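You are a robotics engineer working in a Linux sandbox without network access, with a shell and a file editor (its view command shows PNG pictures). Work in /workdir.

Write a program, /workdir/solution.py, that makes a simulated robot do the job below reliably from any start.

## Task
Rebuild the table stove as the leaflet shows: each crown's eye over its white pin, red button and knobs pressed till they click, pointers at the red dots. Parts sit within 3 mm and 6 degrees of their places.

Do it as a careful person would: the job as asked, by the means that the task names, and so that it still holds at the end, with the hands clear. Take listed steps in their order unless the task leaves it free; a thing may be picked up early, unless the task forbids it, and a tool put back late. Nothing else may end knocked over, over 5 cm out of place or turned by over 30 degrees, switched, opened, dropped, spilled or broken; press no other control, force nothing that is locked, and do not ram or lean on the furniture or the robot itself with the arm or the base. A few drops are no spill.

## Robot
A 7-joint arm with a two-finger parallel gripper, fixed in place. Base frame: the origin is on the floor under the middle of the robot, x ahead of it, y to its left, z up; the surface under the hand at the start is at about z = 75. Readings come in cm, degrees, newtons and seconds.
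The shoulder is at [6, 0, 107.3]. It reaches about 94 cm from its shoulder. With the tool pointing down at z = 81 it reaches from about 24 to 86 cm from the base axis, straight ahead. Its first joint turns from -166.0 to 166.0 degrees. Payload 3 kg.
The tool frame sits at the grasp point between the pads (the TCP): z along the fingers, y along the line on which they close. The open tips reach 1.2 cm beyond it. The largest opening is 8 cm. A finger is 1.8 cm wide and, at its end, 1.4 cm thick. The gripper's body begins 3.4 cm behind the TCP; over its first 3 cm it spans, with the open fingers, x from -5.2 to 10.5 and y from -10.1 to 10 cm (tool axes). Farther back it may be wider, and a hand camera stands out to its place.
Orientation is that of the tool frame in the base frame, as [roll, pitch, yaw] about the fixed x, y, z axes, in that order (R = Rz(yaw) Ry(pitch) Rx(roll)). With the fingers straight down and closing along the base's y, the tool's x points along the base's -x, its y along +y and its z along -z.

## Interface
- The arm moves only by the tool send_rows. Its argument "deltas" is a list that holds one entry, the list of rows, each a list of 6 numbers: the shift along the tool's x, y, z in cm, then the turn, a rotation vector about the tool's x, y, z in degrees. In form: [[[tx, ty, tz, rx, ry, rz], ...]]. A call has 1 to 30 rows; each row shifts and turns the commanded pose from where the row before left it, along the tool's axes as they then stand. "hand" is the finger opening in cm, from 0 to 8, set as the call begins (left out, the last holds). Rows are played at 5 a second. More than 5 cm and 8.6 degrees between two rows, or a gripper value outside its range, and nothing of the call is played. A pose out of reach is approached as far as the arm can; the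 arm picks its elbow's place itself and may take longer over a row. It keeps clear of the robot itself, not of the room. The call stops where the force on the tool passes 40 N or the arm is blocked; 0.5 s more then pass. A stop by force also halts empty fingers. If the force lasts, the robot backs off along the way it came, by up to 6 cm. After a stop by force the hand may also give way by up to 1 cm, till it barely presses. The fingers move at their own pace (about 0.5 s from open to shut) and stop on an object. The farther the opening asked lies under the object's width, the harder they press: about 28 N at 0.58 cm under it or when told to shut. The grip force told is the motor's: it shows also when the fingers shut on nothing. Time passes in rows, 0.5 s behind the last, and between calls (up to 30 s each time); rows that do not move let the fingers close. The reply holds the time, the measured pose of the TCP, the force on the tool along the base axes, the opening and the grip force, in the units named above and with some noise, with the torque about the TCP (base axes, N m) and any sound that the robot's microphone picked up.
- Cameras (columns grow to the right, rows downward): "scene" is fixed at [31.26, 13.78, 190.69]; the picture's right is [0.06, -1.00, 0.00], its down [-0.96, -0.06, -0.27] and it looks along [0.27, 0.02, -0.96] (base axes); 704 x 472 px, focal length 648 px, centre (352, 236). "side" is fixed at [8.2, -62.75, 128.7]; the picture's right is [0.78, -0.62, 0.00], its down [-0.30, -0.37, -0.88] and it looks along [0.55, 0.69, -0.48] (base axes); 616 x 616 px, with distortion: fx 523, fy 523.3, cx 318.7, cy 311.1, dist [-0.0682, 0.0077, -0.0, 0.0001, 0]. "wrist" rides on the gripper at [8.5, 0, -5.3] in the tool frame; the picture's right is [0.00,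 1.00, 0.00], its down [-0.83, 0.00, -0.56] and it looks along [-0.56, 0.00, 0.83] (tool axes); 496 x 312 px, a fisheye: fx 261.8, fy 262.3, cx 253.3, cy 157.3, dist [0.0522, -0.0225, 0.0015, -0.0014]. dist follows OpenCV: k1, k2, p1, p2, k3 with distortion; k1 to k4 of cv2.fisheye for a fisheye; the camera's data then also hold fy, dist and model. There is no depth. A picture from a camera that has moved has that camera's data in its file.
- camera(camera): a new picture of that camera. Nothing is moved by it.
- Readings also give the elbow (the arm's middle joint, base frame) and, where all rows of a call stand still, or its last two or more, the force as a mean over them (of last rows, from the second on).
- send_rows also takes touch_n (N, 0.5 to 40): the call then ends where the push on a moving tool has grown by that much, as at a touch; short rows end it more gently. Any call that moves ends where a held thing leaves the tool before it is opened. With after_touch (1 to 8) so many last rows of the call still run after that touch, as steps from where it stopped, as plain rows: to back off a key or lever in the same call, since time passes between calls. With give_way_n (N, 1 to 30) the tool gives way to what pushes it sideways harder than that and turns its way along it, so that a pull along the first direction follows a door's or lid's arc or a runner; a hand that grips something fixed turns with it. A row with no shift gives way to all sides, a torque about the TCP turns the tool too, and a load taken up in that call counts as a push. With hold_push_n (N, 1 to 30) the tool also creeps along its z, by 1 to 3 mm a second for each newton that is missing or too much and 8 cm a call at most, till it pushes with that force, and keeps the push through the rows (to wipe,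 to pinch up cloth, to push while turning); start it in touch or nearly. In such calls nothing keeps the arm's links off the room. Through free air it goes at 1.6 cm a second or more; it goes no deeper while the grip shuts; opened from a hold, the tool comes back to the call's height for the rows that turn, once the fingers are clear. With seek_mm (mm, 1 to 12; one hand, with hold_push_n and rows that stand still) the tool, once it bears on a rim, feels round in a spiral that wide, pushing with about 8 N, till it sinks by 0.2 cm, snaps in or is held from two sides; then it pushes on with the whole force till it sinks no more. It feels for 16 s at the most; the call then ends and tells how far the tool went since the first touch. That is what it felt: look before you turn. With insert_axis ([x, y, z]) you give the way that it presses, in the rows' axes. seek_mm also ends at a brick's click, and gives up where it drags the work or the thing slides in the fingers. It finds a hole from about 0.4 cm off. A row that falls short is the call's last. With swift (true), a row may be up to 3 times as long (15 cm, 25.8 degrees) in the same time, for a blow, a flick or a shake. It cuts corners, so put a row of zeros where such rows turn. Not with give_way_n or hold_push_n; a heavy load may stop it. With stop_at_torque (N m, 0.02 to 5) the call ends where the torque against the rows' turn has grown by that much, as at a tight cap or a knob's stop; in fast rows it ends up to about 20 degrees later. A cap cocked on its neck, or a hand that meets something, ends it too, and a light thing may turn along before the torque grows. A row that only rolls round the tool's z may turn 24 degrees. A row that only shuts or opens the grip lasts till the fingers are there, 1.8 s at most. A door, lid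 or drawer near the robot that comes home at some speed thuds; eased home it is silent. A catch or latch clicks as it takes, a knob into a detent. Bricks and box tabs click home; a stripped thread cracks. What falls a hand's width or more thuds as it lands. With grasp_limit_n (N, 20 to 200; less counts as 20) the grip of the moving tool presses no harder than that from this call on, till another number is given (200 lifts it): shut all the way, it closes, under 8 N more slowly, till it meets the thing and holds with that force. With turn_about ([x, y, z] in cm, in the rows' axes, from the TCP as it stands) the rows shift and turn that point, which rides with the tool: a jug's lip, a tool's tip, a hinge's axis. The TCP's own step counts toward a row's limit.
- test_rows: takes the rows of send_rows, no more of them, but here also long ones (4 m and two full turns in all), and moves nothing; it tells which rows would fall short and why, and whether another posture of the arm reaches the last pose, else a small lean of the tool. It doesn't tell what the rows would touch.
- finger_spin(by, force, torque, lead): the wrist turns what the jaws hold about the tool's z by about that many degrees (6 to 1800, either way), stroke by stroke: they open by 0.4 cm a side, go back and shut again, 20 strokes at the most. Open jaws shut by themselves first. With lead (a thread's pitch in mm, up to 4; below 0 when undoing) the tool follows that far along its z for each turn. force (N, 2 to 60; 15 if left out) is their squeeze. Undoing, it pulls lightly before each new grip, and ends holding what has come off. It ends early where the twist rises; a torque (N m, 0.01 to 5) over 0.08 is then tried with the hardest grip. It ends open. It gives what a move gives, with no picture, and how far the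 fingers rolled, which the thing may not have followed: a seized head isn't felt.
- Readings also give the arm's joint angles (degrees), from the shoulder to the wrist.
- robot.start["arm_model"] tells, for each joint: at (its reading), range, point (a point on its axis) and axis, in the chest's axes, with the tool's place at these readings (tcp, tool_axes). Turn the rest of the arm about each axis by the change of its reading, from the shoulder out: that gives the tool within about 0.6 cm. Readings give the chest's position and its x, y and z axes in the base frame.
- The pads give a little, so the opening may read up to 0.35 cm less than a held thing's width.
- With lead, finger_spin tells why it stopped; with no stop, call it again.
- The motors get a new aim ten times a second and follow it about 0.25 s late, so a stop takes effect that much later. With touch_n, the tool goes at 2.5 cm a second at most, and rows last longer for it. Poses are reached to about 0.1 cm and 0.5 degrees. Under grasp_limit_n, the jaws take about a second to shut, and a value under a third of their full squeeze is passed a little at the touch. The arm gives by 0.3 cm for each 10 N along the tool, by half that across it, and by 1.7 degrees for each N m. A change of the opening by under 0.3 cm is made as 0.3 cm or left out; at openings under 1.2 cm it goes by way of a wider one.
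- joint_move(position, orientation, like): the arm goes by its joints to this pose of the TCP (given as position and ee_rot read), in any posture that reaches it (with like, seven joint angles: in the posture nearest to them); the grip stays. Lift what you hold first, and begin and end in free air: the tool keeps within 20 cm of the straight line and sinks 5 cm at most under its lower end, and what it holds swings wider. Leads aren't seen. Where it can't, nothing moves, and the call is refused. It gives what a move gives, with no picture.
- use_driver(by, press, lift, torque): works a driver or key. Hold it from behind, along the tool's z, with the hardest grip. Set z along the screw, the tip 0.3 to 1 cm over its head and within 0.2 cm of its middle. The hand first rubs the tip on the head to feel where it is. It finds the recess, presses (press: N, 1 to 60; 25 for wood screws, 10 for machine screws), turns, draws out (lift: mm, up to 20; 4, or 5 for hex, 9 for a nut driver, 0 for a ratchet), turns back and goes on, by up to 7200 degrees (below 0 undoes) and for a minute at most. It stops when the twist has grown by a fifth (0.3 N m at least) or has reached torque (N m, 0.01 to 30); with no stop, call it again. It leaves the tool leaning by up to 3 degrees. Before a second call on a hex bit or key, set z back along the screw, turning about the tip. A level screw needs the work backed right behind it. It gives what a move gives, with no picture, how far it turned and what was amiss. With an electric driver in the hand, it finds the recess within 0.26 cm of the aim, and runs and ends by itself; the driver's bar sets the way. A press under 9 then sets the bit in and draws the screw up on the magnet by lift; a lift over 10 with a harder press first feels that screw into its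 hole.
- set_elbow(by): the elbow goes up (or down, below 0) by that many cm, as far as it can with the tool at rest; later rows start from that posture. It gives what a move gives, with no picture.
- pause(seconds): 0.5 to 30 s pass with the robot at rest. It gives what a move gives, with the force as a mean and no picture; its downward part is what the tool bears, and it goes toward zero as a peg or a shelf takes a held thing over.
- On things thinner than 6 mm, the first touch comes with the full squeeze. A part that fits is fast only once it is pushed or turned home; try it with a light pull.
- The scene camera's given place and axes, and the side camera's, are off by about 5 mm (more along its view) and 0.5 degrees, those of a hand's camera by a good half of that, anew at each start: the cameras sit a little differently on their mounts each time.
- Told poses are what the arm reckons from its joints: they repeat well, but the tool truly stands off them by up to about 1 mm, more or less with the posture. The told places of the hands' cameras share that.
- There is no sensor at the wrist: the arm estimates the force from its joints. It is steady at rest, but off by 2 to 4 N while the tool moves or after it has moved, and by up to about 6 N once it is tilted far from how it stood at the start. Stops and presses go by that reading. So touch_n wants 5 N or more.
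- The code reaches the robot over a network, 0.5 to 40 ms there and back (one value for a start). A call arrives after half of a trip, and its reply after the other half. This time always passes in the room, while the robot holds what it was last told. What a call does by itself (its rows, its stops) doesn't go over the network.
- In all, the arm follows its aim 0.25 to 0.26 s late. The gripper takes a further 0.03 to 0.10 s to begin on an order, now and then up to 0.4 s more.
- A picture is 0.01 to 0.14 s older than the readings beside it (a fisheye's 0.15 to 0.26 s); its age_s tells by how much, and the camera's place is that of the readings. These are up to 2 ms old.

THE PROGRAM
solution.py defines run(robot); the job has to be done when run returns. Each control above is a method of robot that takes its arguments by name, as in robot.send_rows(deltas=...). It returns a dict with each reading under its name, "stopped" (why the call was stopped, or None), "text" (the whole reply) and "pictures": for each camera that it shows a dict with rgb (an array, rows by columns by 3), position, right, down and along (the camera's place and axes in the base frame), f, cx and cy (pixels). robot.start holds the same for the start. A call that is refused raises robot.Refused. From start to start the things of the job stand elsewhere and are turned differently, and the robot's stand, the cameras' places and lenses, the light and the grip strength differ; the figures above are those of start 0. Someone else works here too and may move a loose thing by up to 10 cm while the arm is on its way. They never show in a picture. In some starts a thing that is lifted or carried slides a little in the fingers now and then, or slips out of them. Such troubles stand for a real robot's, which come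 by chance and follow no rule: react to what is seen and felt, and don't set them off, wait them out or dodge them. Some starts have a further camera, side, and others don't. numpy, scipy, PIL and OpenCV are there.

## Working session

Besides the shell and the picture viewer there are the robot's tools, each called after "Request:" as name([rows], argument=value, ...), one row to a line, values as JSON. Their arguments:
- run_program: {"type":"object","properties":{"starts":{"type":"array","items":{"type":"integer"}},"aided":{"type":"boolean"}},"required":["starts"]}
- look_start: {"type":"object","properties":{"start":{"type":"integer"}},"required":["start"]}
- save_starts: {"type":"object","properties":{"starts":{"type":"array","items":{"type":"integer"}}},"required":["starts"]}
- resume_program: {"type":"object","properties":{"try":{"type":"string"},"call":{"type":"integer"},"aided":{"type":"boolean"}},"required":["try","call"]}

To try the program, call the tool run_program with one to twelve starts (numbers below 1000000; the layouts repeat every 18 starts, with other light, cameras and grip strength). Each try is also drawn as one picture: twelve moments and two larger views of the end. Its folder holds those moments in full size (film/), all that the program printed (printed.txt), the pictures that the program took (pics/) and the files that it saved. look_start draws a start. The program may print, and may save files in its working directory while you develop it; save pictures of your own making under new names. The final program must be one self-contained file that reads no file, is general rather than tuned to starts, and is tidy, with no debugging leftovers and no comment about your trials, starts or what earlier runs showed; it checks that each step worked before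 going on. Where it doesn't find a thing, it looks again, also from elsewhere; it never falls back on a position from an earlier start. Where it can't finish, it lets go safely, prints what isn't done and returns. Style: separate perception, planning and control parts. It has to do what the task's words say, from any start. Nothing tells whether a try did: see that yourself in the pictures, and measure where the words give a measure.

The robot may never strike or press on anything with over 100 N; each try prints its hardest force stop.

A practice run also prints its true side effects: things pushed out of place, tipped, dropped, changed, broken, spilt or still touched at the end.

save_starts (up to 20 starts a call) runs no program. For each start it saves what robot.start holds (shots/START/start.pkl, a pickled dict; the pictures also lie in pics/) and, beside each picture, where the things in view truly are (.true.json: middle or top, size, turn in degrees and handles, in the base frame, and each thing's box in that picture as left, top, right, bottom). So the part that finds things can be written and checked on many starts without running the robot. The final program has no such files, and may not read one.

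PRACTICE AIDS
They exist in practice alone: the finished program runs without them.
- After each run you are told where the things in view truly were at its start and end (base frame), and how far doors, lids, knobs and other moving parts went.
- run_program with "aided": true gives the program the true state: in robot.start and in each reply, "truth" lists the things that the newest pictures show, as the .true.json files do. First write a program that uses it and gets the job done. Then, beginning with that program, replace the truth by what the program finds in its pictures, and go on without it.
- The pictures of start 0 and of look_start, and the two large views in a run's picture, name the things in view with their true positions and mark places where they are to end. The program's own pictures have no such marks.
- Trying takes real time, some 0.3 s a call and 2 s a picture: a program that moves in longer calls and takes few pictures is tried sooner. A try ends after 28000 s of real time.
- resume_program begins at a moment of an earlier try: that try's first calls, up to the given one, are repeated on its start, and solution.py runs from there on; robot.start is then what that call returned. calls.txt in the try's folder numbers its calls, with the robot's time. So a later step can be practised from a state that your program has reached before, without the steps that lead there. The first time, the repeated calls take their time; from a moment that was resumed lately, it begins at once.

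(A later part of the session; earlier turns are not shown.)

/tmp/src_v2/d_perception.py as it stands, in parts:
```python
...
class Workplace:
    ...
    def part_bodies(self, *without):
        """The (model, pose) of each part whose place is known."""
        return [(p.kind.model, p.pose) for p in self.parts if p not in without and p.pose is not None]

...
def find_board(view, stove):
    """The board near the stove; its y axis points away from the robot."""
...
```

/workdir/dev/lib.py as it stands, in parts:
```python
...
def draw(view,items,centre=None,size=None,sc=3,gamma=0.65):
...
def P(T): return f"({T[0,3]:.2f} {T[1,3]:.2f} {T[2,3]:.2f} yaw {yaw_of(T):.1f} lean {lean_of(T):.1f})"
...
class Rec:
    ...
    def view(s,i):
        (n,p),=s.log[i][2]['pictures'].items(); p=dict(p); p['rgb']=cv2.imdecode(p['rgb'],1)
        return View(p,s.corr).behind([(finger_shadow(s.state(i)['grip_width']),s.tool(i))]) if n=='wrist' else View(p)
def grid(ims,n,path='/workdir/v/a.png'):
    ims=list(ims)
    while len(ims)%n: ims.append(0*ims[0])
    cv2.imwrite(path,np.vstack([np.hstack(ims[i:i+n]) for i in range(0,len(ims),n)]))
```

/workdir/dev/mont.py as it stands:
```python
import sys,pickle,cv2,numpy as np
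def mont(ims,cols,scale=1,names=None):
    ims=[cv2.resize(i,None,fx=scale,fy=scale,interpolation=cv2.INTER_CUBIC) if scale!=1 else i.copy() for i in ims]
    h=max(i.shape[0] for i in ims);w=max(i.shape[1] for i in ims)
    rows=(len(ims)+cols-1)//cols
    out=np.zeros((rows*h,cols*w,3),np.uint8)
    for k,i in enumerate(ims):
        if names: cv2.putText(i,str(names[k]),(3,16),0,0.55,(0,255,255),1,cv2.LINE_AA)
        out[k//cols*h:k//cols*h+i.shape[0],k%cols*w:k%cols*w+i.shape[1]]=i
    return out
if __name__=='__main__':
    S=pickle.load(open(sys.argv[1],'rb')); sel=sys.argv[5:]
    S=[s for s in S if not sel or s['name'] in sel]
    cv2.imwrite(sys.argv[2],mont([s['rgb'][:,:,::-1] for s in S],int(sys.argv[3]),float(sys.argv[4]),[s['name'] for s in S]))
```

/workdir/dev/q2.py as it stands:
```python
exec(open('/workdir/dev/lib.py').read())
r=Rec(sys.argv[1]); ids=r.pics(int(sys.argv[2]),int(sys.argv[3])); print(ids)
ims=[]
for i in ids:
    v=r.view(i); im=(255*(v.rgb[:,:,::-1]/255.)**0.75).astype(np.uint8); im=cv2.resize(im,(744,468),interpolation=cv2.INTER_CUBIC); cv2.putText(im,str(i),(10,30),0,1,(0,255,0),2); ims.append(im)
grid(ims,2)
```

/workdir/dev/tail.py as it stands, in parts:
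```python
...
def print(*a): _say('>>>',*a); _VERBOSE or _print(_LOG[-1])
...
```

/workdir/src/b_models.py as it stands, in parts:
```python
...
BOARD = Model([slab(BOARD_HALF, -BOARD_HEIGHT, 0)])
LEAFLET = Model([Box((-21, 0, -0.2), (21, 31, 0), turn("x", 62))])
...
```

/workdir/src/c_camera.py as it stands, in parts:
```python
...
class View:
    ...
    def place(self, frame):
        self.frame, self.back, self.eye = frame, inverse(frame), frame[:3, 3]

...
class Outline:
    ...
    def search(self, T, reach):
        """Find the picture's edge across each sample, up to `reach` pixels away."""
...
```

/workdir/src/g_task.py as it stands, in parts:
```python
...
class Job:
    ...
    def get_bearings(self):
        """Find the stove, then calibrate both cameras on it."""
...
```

```bash
cd /workdir && sed -n '/^#4[0-9][0-9] /,$p' runs/022_start6/log.txt | cut -c1-230 | head -70
```

```text
#402 t530    ! stopped in row 19: the force on the tool changed by as much  None [67.13, 2.33, 84.61] [-2.2, 1.5, 2.3] 1.24 
#407 t535    ! None snap [67.13, 2.32, 84.45] [-7.7, 0.4, 17.1] 1.24 
#408 t535 insert left knob True left [-0.01 0.02 0.02 | 0.0 -0.2 0.2] head -178 lean 5 reach 54.2 bend 44 roll -179 j7 -176.0
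#413 t542   fit in track_stove score 0.73 change [-0.00 0.01 -0.02 | -0.0 0.0 0.0]
#413 t542   fit in sits_well score 0.69 change [-0.01 -0.02 0.04 | 0.2 -0.1 -0.1]
#413 t542 sits_well left knob True [-0.01 -0.02 0.04 | 0.2 -0.1 -0.1]
#413 t542 install ==== left knob True
#423 t552   identify 2 views score 0.10 (67.28 -9.46 76.36 yaw -69.5 lean 5.9)
#423 t552   fit in find_near score 0.11 change [0.03 -0.03 0.01 | 0.0 0.0 1.8]
#423 t552   identify 2 views score 0.23 (68.00 -9.72 76.99 yaw 109.5 lean 44.8)
#423 t552 examine right knob at [ 68.3 -12.2  76.6] -> False (68.32 -12.27 76.25 yaw 172.5 lean 7.6)
#426 t565   fit in survey score 0.55 change [0.00 -0.00 0.06 | 0.0 0.0 -0.0]
#426 t565 take_stock right knob (95.00 44.92 75.11 yaw -178.8 lean 4.2); red button (43.96 -15.06 75.00 yaw -0.0 lean 1.1)
#427 t569 examine right knob at [95.  44.9 75.5] -> False (95.00 44.92 75.11 yaw -178.8 lean 4.2)
#428 t570 examine right knob at [91.  47.5 75.5] -> False (95.00 44.92 75.11 yaw -178.8 lean 4.2)
#435 t581   identify 2 views score 0.05 (46.52 25.58 74.99 yaw 1.1 lean 9.0)
#435 t581   fit in find_near score 0.04 change [0.04 -0.15 0.05 | 0.0 0.0 2.6]
#435 t581   identify 2 views score 0.09 (48.68 27.35 76.05 yaw 6.7 lean 108.2)
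#435 t581 examine right knob at [45.7 26.7 82.1] -> False (95.00 44.92 75.11 yaw -178.8 lean 4.2)
#445 t600   identify 2 views score 0.54 (94.15 43.85 74.92 yaw 34.5 lean 10.8)
#445 t600   fit in find_near score 0.31 change [0.12 -0.02 0.02 | 0.0 0.0 -3.7]
#445 t600   identify 2 views score 0.09 (51.77 55.65 78.52 yaw -80.8 lean 113.7)
#445 t600 examine right knob at [50.5 53.1 76.6] -> True (94.15 43.85 74.92 yaw 34.5 lean 10.8)
#445 t600 plan_grasp right knob cost inf 
#445 t600 plan_grasp right knob cost inf 
#445 t600 plan_grasp right knob cost inf 
#445 t600 plan_grasp right knob cost inf 
#445 t600 >>> The right knob: no grasp is in reach.
#448 t612 examine right knob at [94.2 43.8 75.3] -> False (94.15 43.85 74.92 yaw 34.5 lean 10.8)
#450 t618   fit in survey score 0.55 change [0.00 -0.00 0.06 | 0.0 0.0 -0.0]
#450 t618 take_stock right knob (90.94 47.56 75.13 yaw -161.9 lean 6.4); red button (43.97 -15.07 75.00 yaw -0.0 lean 1.3)
#451 t623 examine right knob at [91.  47.5 75.5] -> False (90.94 47.56 75.13 yaw -161.9 lean 6.4)
#452 t624 examine right knob at [87.8 46.7 75.6] -> False (90.94 47.56 75.13 yaw -161.9 lean 6.4)
#453 t626 examine right knob at [95.  44.9 75.5] -> False (90.94 47.56 75.13 yaw -161.9 lean 6.4)
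#463 t641   identify 2 views score 0.27 (87.72 46.82 75.08 yaw -130.0 lean 24.0)
#463 t641   fit in find_near score 0.15 change [-0.47 0.28 -0.00 | -0.0 -0.0 4.9]
#463 t641   identify 2 views score 0.36 (87.75 43.14 78.37 yaw 81.7 lean 140.5)
#463 t641 examine right knob at [85.2 42.8 75.4] -> False (90.94 47.56 75.13 yaw -161.9 lean 6.4)
#463 t641 >>> The right knob: it is not to be seen.
#468 t656   fit in survey score 0.55 change [0.00 -0.00 0.06 | 0.0 0.0 -0.0]
#468 t656 take_stock right knob (24.56 46.26 74.99 yaw 154.6 lean 10.7); red button (43.97 -15.06 75.00 yaw -0.0 lean 1.2)
#478 t670   identify 2 views score 0.13 (23.83 46.99 74.87 yaw -3.3 lean 5.1)
#478 t670   fit in find_near score 0.13 change [0.10 0.11 -0.08 | 0.1 0.1 0.3]
#478 t670   identify 2 views score 0.24 (24.48 46.48 76.91 yaw -120.7 lean 89.7)
#478 t670 examine right knob at [24.5 46.2 75.4] -> False (24.56 46.26 74.99 yaw 154.6 lean 10.7)
#479 t679 examine right knob at [94.9 44.9 75.3] -> False (24.56 46.26 74.99 yaw 154.6 lean 10.7)
#490 t692   identify 2 views score 0.18 (83.87 41.86 75.92 yaw 1.0 lean 9.2)
#490 t692   fit in find_near score 0.14 change [-0.23 0.05 0.20 | -0.0 0.0 1.1]
#490 t692   identify 2 views score 0.27 (90.14 44.38 76.48 yaw -85.0 lean 150.1)
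#490 t692 examine right knob at [85.4 42.8 75.5] -> False (24.56 46.26 74.99 yaw 154.6 lean 10.7)
#498 t711   identify 2 views score 0.16 (49.07 -7.29 81.53 yaw 89.6 lean 6.0)
#498 t711   fit in find_near score 0.18 change [0.15 0.06 -0.14 | -0.1 0.1 0.6]
#498 t711   identify 2 views score 0.20 (48.99 -5.33 82.56 yaw 114.4 lean 52.4)
#498 t711 examine right knob at [48.  -7.2 82.1] -> False (24.56 46.26 74.99 yaw 154.6 lean 10.7)
#498 t711 >>> The right knob: it is not to be seen.
#502 t727   fit in survey score 0.55 change [0.00 -0.00 0.06 | 0.0 0.0 -0.0]
#502 t727 take_stock right knob None; red button (43.97 -15.07 75.00 yaw -0.0 lean 1.2)
#503 t731 examine right knob at [95.  44.9 75.4] -> False None
#504 t733 examine right knob at [91.  47.5 75.5] -> False None
#514 t747   identify 2 views score 0.17 (50.91 52.86 75.47 yaw 92.6 lean 9.3)
#514 t747   fit in find_near score 0.11 change [0.01 -0.11 -0.36 | 0.0 -0.0 -3.6]
#514 t747   identify 2 views score 0.28 (51.04 51.30 78.51 yaw 165.9 lean 102.3)
#514 t747 examine right knob at [50.4 53.1 76.6] -> False None
#525 t765   identify 2 views score 0.20 (84.79 41.59 75.49 yaw -89.1 lean 11.7)
#525 t765   fit in find_near score 0.14 change [-0.10 0.04 0.23 | -0.0 0.0 -3.3]
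#525 t765   identify 2 views score 0.34 (90.58 43.49 77.50 yaw 28.2 lean 157.2)
#525 t765 examine right knob at [85.2 42.8 75.4] -> False None
#525 t765 >>> The right knob: it is not to be seen.
#530 t780   fit in survey score 0.55 change [0.01 -0.00 0.06 | 0.0 0.0 -0.0]
#530 t780 take_stock right knob (24.75 46.71 75.05 yaw 156.8 lean 8.6); red button (43.96 -15.07 75.00 yaw -0.0 lean 1.0)
```

View /workdir/runs/022_start6/film.png

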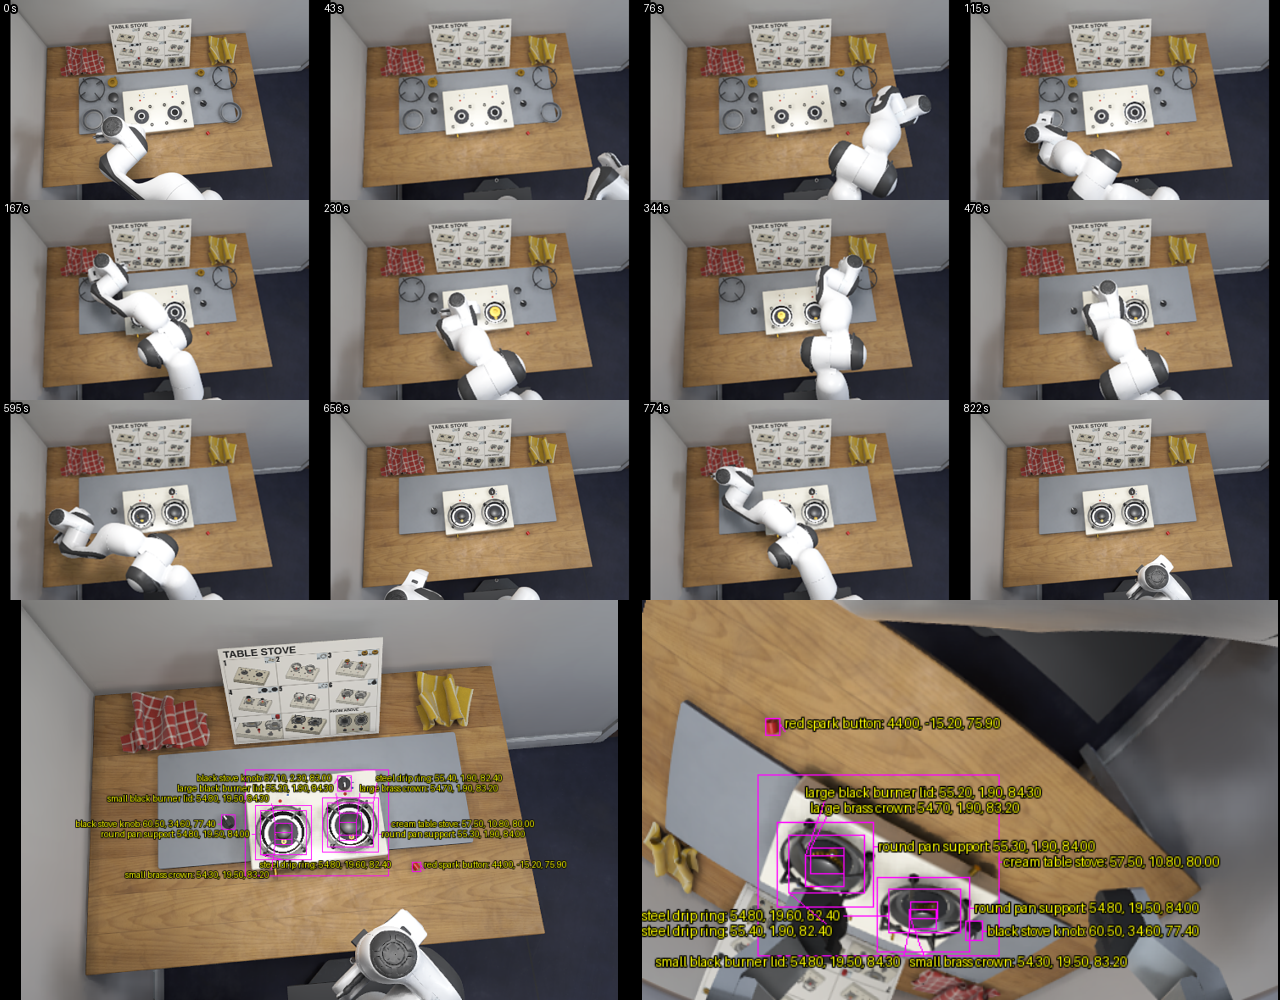

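```bash
cd /workdir && export OMP_NUM_THREADS=1 OPENBLAS_NUM_THREADS=1 && cat >> dev/lib.py <<'P'
class Replay:
    class Refused(Exception): pass
    class End(Exception): pass
    def __init__(s,run,upto=10**9):
        s.rec=Rec(run); s.i=0; s.upto=upto; s.start=s._dec(s.rec.log[0][2])
    def _dec(s,o):
        o=dict(o)
        if 'pictures' in o: o['pictures']={n:{**p,'rgb':cv2.imdecode(p['rgb'],1)} for n,p in o['pictures'].items()}
        return o
    def __getattr__(s,n):
        def call(**k):
            s.i+=1
            if s.i>s.upto or s.rec.log[s.i][0]!=n: raise Replay.End(f'{s.i} {n}')
            return s._dec(s.rec.log[s.i][2])
        return call
P
cat > dev/r1.py <<'P'
exec(open('/workdir/dev/lib.py').read())
ims=[]
for run in sys.argv[1:]:
    r=Replay(run); j=Job(r); j.get_bearings(); w=j.place
    v=Rec(run).view(r.i); v.place(v.told@j.cameras.corrections['scene'])
    print(run,r.i,'board',P(w.board),find_board(v,w.stove).score,'leaflet',P(w.leaflet))
    for p in w.parts: print('   ',p.name,p.pose is not None and P(p.pose))
    ims.append(draw(v,[(BOARD,w.board),(LEAFLET,w.leaflet)]+w.part_bodies(),sc=2,gamma=0.9))
grid(ims,1)
P
python dev/r1.py 022_start6 022_start9
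```

```text
022_start6 22 board (65.66 11.15 76.19 yaw -90.1 lean 0.0) 0.7811783387131276 leaflet (84.10 11.05 74.99 yaw -90.2 lean 0.7)
    left drip ring (54.09 -29.11 75.79 yaw 0.0 lean 1.0)
    right drip ring (56.58 46.11 75.96 yaw -0.1 lean 6.5)
    large crown (77.11 34.67 75.91 yaw -115.1 lean 2.6)
    small crown (78.36 -15.60 76.19 yaw -1.1 lean 3.7)
    large lid (68.25 34.69 76.24 yaw 0.0 lean 1.4)
    small lid (89.46 50.65 74.98 yaw -0.0 lean 1.7)
    left pan support (74.61 -28.67 75.31 yaw 78.6 lean 7.2)
    right pan support (73.61 46.37 76.29 yaw 80.2 lean 0.4)
    left knob (60.60 -14.80 76.18 yaw -32.8 lean 0.9)
    right knob (68.35 -12.27 76.17 yaw -8.1 lean 6.5)
    red button (43.98 -15.07 75.00 yaw -0.0 lean 1.3)
022_start9 22 board (65.63 20.80 76.18 yaw -89.9 lean 0.0) 0.7563872265090168 leaflet (84.06 17.99 74.98 yaw -89.0 lean 0.9)
    left drip ring (56.35 56.09 75.33 yaw 0.0 lean 2.0)
    right drip ring False
    large crown (76.86 44.95 74.82 yaw -115.6 lean 5.3)
    small crown (76.95 -3.37 75.17 yaw -62.5 lean 12.0)
    large lid (68.20 44.52 76.26 yaw -0.0 lean 0.3)
    small lid (68.21 -2.70 76.22 yaw -0.0 lean 0.8)
    left pan support (49.78 -15.21 75.42 yaw 55.4 lean 13.0)
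    right pan support (70.95 -16.02 76.37 yaw 11.8 lean 0.4)
    left knob (60.54 44.51 76.32 yaw -57.3 lean 0.3)
    right knob (60.50 -2.70 76.17 yaw -111.4 lean 3.2)
    red button (55.07 -4.75 76.17 yaw -0.0 lean 1.0)
```

View /workdir/v/a.png

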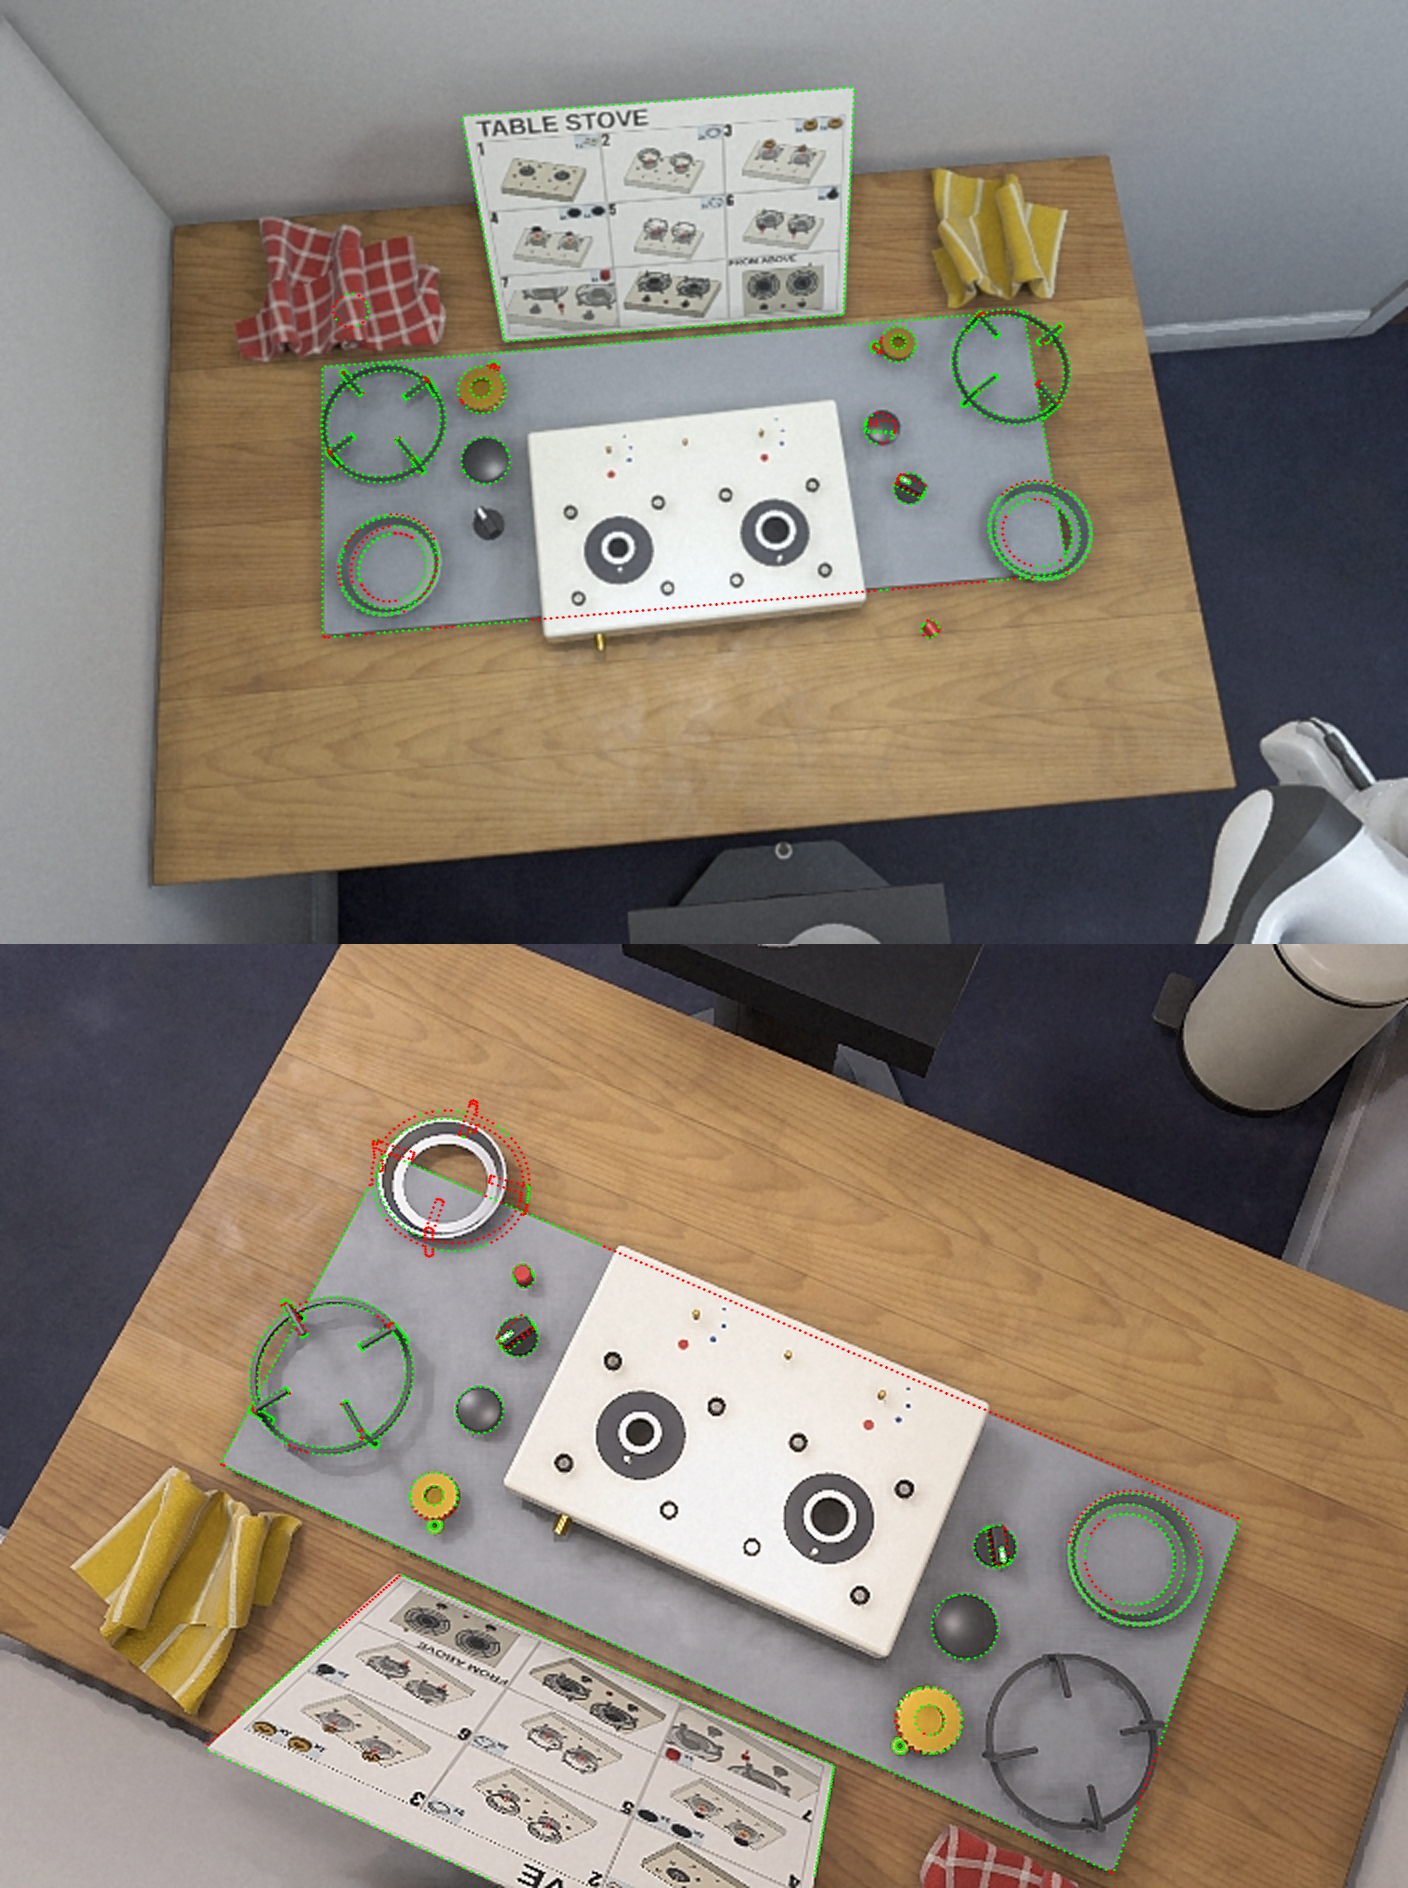

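```bash
cd /workdir && sed -n '/^#5[0-9][0-9] /,$p' runs/022_start4/log.txt | cut -c1-200 | head -40; echo; grep -h "sits_well .* False\|insert .* False" runs/022_*/log.txt | grep -v "insert .* lid" | cut -c1-150; echo; for k in "identify" "find_in_hand" "fit in take" "fit in track_stove" "fit in sits_well"; do echo $k; grep -h "$k" runs/022_start[3458]/log.txt | grep -o "score [0-9.]*" | awk '{print $2}' | sort -n | head -14 | tr '\n' ' '; echo; done; grep -h "insert .* True" runs/022_*/log.txt | grep -v lid | awk '{print $4,$5,$6,$(NF-16),$(NF-17),$(NF-18)}' | head -0; grep -h cpu runs/022_*/log.txt
```

```text
#505 t641    ! None snap [72.03, 11.65, 84.27] [-9.1, -1.5, 19.8] 3.32 
#506 t642 insert right knob True left [-0.03 0.01 -0.01 | -0.1 0.3 -0.1] head 180 lean 8 reach 55.6 bend 31 roll -168 j7 -149.1
#511 t648   fit in track_stove score 0.79 change [0.01 0.01 -0.03 | -0.0 0.0 -0.0]
#511 t648   fit in sits_well score 0.79 change [-0.00 -0.01 -0.02 | 0.0 -0.7 -0.7]
#511 t648 sits_well right knob True [-0.00 -0.01 -0.02 | 0.0 -0.7 -0.7]
#511 t648 install ==== right knob True
#521 t659   identify 2 views score 0.61 (53.20 -13.78 75.01 yaw -0.0 lean 0.7)
#521 t659   fit in find_near score 0.61 change [-0.01 0.00 0.02 | -0.0 -0.0 -0.0]
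#521 t659   identify 2 views score 0.61 (53.22 -13.79 74.99 yaw 0.0 lean 2.2)
#521 t659 examine red button at [ 52.9 -13.9  75.9] -> True (53.19 -13.78 75.02 yaw -23.6 lean 0.0)
#521 t659 plan_grasp red button cost inf 
#521 t659 plan_grasp red button cost inf 
#521 t659 plan_grasp red button cost inf 
#521 t659 plan_grasp red button cost inf 
#521 t659 >>> The red button: no grasp is in reach.
#533 t676   identify 2 views score 0.58 (53.21 -13.74 74.96 yaw 0.0 lean 1.0)
#533 t676   fit in find_near score 0.58 change [-0.01 0.00 -0.04 | -0.0 -0.0 0.0]
#533 t676   identify 2 views score 0.58 (53.20 -13.77 74.96 yaw 0.0 lean 2.0)
#533 t676 examine red button at [ 53.2 -13.8  75.9] -> True (53.20 -13.74 74.96 yaw -51.7 lean 0.0)
#533 t676 plan_grasp red button cost 2.7 [0.30 0.00 1.96 | 0.0 30.0 0.0] head -2 lean 30 reach 52.5 bend 60 roll -7
#538 t686   fit in take score 0.78 change [0.00 0.00 -0.10 | -0.1 -0.3 -0.0]
#545 t695 find_in_hand score 0.80 change [0.01 -0.02 0.04 | 0.4 -0.8 0.7] width 1.69
#549 t700 find_in_hand score 0.97 change [0.04 -0.03 0.06 | 0.0 -1.2 -0.3] width 1.69
#549 t700   fit in track_stove score 0.83 change [0.02 -0.00 -0.00 | 0.1 -0.1 -0.0]
#553 t703 find_in_hand score 0.94 change [-0.01 0.01 -0.01 | -0.2 -0.0 -0.4] width 1.69
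#553 t703   fit in track_stove score 0.82 change [-0.03 -0.01 0.00 | 0.1 -0.1 0.0]
#559 t711    ! None snap [63.57, 11.7, 83.01] [-3.7, -2.1, 9.9] 1.69 
#560 t712 insert red button True left [-0.04 -0.01 0.04 | -0.1 -0.2 -0.2] head 20 lean 26 reach 59.6 bend 71 roll -5 j7 3.3
#565 t718   fit in track_stove score 0.81 change [-0.01 0.00 0.01 | 0.0 -0.0 -0.0]
#565 t718   fit in sits_well score 0.75 change [0.00 0.03 0.01 | 1.2 0.1 0.0]
#565 t718 sits_well red button True [0.00 0.03 0.01 | 1.2 0.1 0.0]
#565 t718 install ==== red button True
#567 t723 >>> The stove is rebuilt.
#567 t723 cpu 44

#445 t589 sits_well right pan support False [-0.02 0.05 -0.28 | 0.7 0.1 0.2]
#136 t196 sits_well large crown False [0.06 -0.04 -0.11 | -0.7 -0.4 -5.1]
#339 t435 sits_well small lid False [-0.02 -0.31 0.10 | -1.2 0.3 0.0]
#286 t375 sits_well left pan support False [-0.02 0.05 -0.24 | -0.4 -1.0 -0.3]
#328 t429 sits_well right pan support False [-0.03 0.08 -0.15 | 1.1 0.2 -0.2]
#415 t529 insert right knob False left [0.00 -0.03 -1.42 | -0.0 -0.3 0.1] head 180 lean 1 reach 40.4 bend 29 roll -165 j7 -162.1
#170 t234 sits_well small crown False [-0.00 -0.21 -0.12 | -0.2 -0.0 -0.4]
#243 t313 sits_well large lid False [-0.05 0.02 -0.13 | -0.5 3.0 0.0]
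#325 t427 sits_well left pan support False [0.01 0.04 -0.14 | -0.8 0.2 0.5]
#581 t759 sits_well small lid False [-0.15 -0.21 0.12 | -0.9 2.1 0.0]
#668 t880 sits_well right pan support False [-0.04 0.07 -0.32 | 1.9 -0.5 -0.2]
#802 t1032 insert red button False left [0.07 -0.01 -0.84 | 0.2 0.2 -0.1] head 0 lean 6 reach 48.3 bend 39 roll 14 j7 18.6
#254 t371 sits_well large lid False [0.03 -0.19 -0.27 | 1.9 -3.8 -0.0]
#374 t538 sits_well left pan support False [-0.06 -0.05 -0.14 | -0.3 -0.9 -0.2]

identify
0.24 0.31 0.36 0.38 0.51 0.51 0.55 0.55 0.58 0.58 0.60 0.61 0.61 0.68 
find_in_hand
0.35 0.40 0.42 0.47 0.51 0.52 0.55 0.58 0.59 0.59 0.62 0.62 0.62 0.65 
fit in take
0.10 0.10 0.44 0.67 0.68 0.69 0.71 0.71 0.72 0.72 0.72 0.72 0.73 0.74 
fit in track_stove
0.43 0.53 0.54 0.56 0.58 0.59 0.59 0.60 0.61 0.62 0.64 0.64 0.65 0.65 
fit in sits_well
0.46 0.48 0.58 0.59 0.60 0.62 0.63 0.63 0.64 0.64 0.64 0.65 0.65 0.65 
#590 t756 cpu 50
#567 t723 cpu 44
#478 t603 cpu 39
#554 t822 cpu 132
#820 t1055 cpu 60
#403 t582 cpu 64
```

```bash
cd /workdir && python - <<'P'
import re,glob,collections,numpy as np
ins=collections.defaultdict(list); sw=collections.defaultdict(list); fh=collections.defaultdict(list)
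for f in glob.glob('runs/022_*/log.txt'):
    cur=None
    for l in open(f):
        m=re.search(r'plan_grasp (.*) cost',l)
        if m: cur=m[1].replace('left ','').replace('right ','')
        m=re.search(r'insert (.*) True left \[(.*?)\]',l)
        if m: ins[cur].append(np.array(m[2].replace('|','').split(),float))
        m=re.search(r'sits_well (.*) (True|False) \[(.*?)\]',l)
        if m: sw[cur].append(np.array(m[3].replace('|','').split(),float))
        m=re.search(r'find_in_hand score (\S+)',l)
        if m: fh[cur].append(float(m[1]))
np.set_printoptions(precision=2,suppress=True,linewidth=200)
for k in ins:
    a=np.array(ins[k]); b=np.array(sw[k]); print(k,'left z',a[:,2],'\n   sits mean',b.mean(0),'sd',b.std(0),'max',np.abs(b).max(0),'\n   hand',np.percentile(fh[k],[0,10,50,100]))
P
```

```text
drip ring left z [0.02 0.08 0.08 0.02 0.07 0.02 0.12 0.05 0.08 0.08 0.04 0.07] 
   sits mean [ 0.03 -0.   -0.09  0.03 -0.04  0.  ] sd [0.04 0.04 0.01 0.05 0.06 0.  ] max [0.09 0.08 0.1  0.1  0.2  0.  ] 
   hand [0.15 0.64 0.69 0.73]
large crown left z [-0.07 -0.06 -0.05 -0.07 -0.08 -0.06] 
   sits mean [ 0.01  0.01 -0.    0.16 -0.11 -1.33] sd [0.04 0.06 0.05 0.57 0.63 2.09] max [0.06 0.09 0.11 1.   1.1  5.1 ] 
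   hand [0.35 0.42 0.76 0.8 ]
small crown left z [-0.08 -0.1  -0.07 -0.06 -0.07 -0.05] 
   sits mean [-0.01 -0.02 -0.03  0.44  0.07 -0.  ] sd [0.03 0.09 0.06 0.54 0.56 0.97] max [0.06 0.21 0.12 1.2  1.4  1.6 ] 
   hand [0.66 0.73 0.79 0.91]
large lid left z [-0.05 -0.23 -0.04 -0.06 -0.24 -0.  ] 
   sits mean [-0.01 -0.02 -0.02  0.01  0.09  0.  ] sd [0.06 0.11 0.11 1.33 1.89 0.  ] max [0.12 0.2  0.27 3.   3.8  0.  ] 
   hand [0.72 0.75 0.81 0.9 ]
small lid left z [-0.07 -0.16 -0.21 -0.06 -0.24 -0.24] 
   sits mean [-0.02 -0.07  0.04  0.21  0.15  0.  ] sd [0.09 0.15 0.05 1.1  1.11 0.  ] max [0.16 0.31 0.12 2.3  2.1  0.  ] 
   hand [0.72 0.75 0.82 0.95]
pan support left z [-0.03 -0.06 -0.14 -0.06 -0.17 -0.05  0.03 -0.04  0.01  0.03 -0.04] 
   sits mean [-0.01  0.03 -0.05  0.08 -0.16  0.06] sd [0.03 0.05 0.13 0.63 0.35 0.42] max [0.06 0.09 0.32 1.9  1.   0.7 ] 
   hand [0.41 0.54 0.67 0.78]
knob left z [-0.01 -0.01  0.03 -0.02  0.04  0.01  0.05 -0.04  0.02] 
   sits mean [ 0.   -0.01  0.01  0.06 -0.23 -0.37] sd [0.01 0.01 0.03 0.16 0.47 0.3 ] max [0.02 0.02 0.04 0.2  1.2  0.7 ] 
   hand [0.63 0.69 0.84 0.92]
red button left z [ 0.04 -0.04 -0.04  0.  ] 
   sits mean [-0.01 -0.01  0.03  0.28  0.38  0.  ] sd [0.01 0.02 0.02 0.58 0.24 0.  ] max [0.02 0.03 0.06 1.2  0.7  0.  ] 
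   hand [0.8  0.88 0.94 0.98]
```

```bash
cd /workdir && grep -n -B6 -A8 "find_in_hand score 0.35" runs/022_*/log.txt | cut -c1-190; grep -h "find_in_hand" runs/022_*/log.txt | python -c "
import sys,re,numpy as np
for l in sys.stdin:
    u=np.array(re.search(r'\[(.*?)\]',l)[1].replace('|','').split(),float)
    if np.abs(u[:3]).max()>0.25 or np.abs(u[3:]).max()>5: print(l.strip())
"
```

```text
runs/022_start4/log.txt-36-#105 t150 examine large crown at [82.  39.7 77.1] -> True (81.90 39.62 76.11 yaw -79.0 lean 0.3)
runs/022_start4/log.txt-37-#105 t150 plan_grasp large crown cost 3.4 [0.21 -0.44 2.25 | 13.6 21.4 -64.0] head -144 lean 24 reach 70.1 bend 32 roll -194
runs/022_start4/log.txt-38-#111 t162   fit in take score 0.44 change [0.04 0.04 0.09 | 0.1 -0.1 0.1]
runs/022_start4/log.txt-39-#118 t170 find_in_hand score 0.42 change [-0.08 -0.01 -0.01 | 0.0 0.3 0.2] width 5.54
runs/022_start4/log.txt-40-#124 t182 find_in_hand score 0.40 change [-0.06 -0.02 0.02 | 0.0 -0.8 -2.4] width 5.54
runs/022_start4/log.txt-41-#124 t182   fit in track_stove score 0.65 change [0.04 -0.05 0.17 | -0.1 0.1 -0.1]
runs/022_start4/log.txt:42:#127 t184 find_in_hand score 0.35 change [0.03 0.00 -0.02 | -0.4 0.1 1.2] width 5.54
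runs/022_start4/log.txt-43-#127 t184   fit in track_stove score 0.60 change [0.01 -0.02 -0.03 | -0.0 0.0 -0.0]
runs/022_start4/log.txt-44-#131 t191    ! stopped in row 14: the force on the tool changed by as much  None [54.72, 22.81, 83.55] [-1.2, 0.9, 1.1] 5.54 
runs/022_start4/log.txt-45-#131 t191 insert large crown True left [0.05 0.04 -0.07 | -0.1 0.3 0.1] head -64 lean 23 reach 46.2 bend 37 roll 50 j7 51.2
runs/022_start4/log.txt-46-#136 t196   fit in track_stove score 0.66 change [-0.01 0.00 0.01 | 0.0 0.1 0.0]
runs/022_start4/log.txt-47-#136 t196   fit in sits_well score 0.46 change [0.06 -0.04 -0.11 | -0.7 -0.4 -5.1]
runs/022_start4/log.txt-48-#136 t196 sits_well large crown False [0.06 -0.04 -0.11 | -0.7 -0.4 -5.1]
runs/022_start4/log.txt-49-#142 t203   fit in track_stove score 0.75 change [0.01 0.01 -0.02 | 0.0 -0.1 -0.0]
runs/022_start4/log.txt-50-#142 t203   fit in sits_well score 0.48 change [-0.03 0.05 0.00 | 1.0 1.1 -4.0]
#40 t70 find_in_hand score 0.72 change [-0.33 -0.06 -0.09 | -0.9 0.5 0.8] width 0.12
#101 t158 find_in_hand score 0.69 change [-0.35 -0.00 -0.05 | 0.3 1.6 -0.5] width 0.24
#78 t119 find_in_hand score 0.67 change [-0.39 -0.01 -0.10 | -0.4 0.7 0.1] width 0.15
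#41 t76 find_in_hand score 0.66 change [0.36 -0.02 -0.11 | -0.6 -0.1 -0.4] width 0.13
#195 t261 find_in_hand score 0.76 change [0.03 0.06 -0.37 | 0.2 -0.1 0.6] width 5.46
#357 t463 find_in_hand score 0.91 change [0.13 -0.02 -0.44 | -0.0 -0.0 0.1] width 3.32
#41 t74 find_in_hand score 0.64 change [0.37 -0.06 -0.09 | 0.7 -0.5 0.4] width 0.13
#648 t858 find_in_hand score 0.47 change [0.17 0.04 -0.07 | 1.4 1.3 5.5] width 0.68
#701 t918 find_in_hand score 0.89 change [0.02 0.01 -0.30 | -0.6 1.2 -0.5] width 3.31
#41 t77 find_in_hand score 0.15 change [-0.00 0.15 -0.11 | 7.4 0.8 -0.2] width 0.0
#65 t119 find_in_hand score 0.68 change [-0.36 -0.02 -0.03 | 0.4 3.6 -0.2] width 0.23
#112 t197 find_in_hand score 0.72 change [-0.35 0.03 -0.04 | 0.5 1.2 -0.4] width 0.13
#356 t518 find_in_hand score 0.41 change [0.09 0.11 -0.02 | 1.0 1.4 5.2] width 0.68
```

```bash
cd /workdir && export OMP_NUM_THREADS=1 OPENBLAS_NUM_THREADS=1 && sed -n 30,37p runs/022_start4/log.txt | cut -c1-200; python dev/q2.py 022_start4 98 127
```

```text
#96 t141   fit in track_stove score 0.77 change [0.01 0.03 0.00 | -0.0 -0.0 0.0]
#96 t141   fit in sits_well score 0.70 change [-0.05 0.02 -0.09 | 0.0 -0.0 0.0]
#96 t141 sits_well right drip ring True [-0.05 0.02 -0.09 | 0.0 -0.0 0.0]
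#96 t141 install ==== right drip ring True
#105 t150   identify 2 views score 0.73 (81.88 39.63 76.11 yaw -79.2 lean 0.8)
#105 t150   fit in find_near score 0.72 change [0.01 0.01 -0.09 | -0.2 0.2 0.2]
#105 t150 examine large crown at [82.  39.7 77.1] -> True (81.90 39.62 76.11 yaw -79.0 lean 0.3)
#105 t150 plan_grasp large crown cost 3.4 [0.21 -0.44 2.25 | 13.6 21.4 -64.0] head -144 lean 24 reach 70.1 bend 32 roll -194
[102, 105, 111, 118, 124, 127]
```

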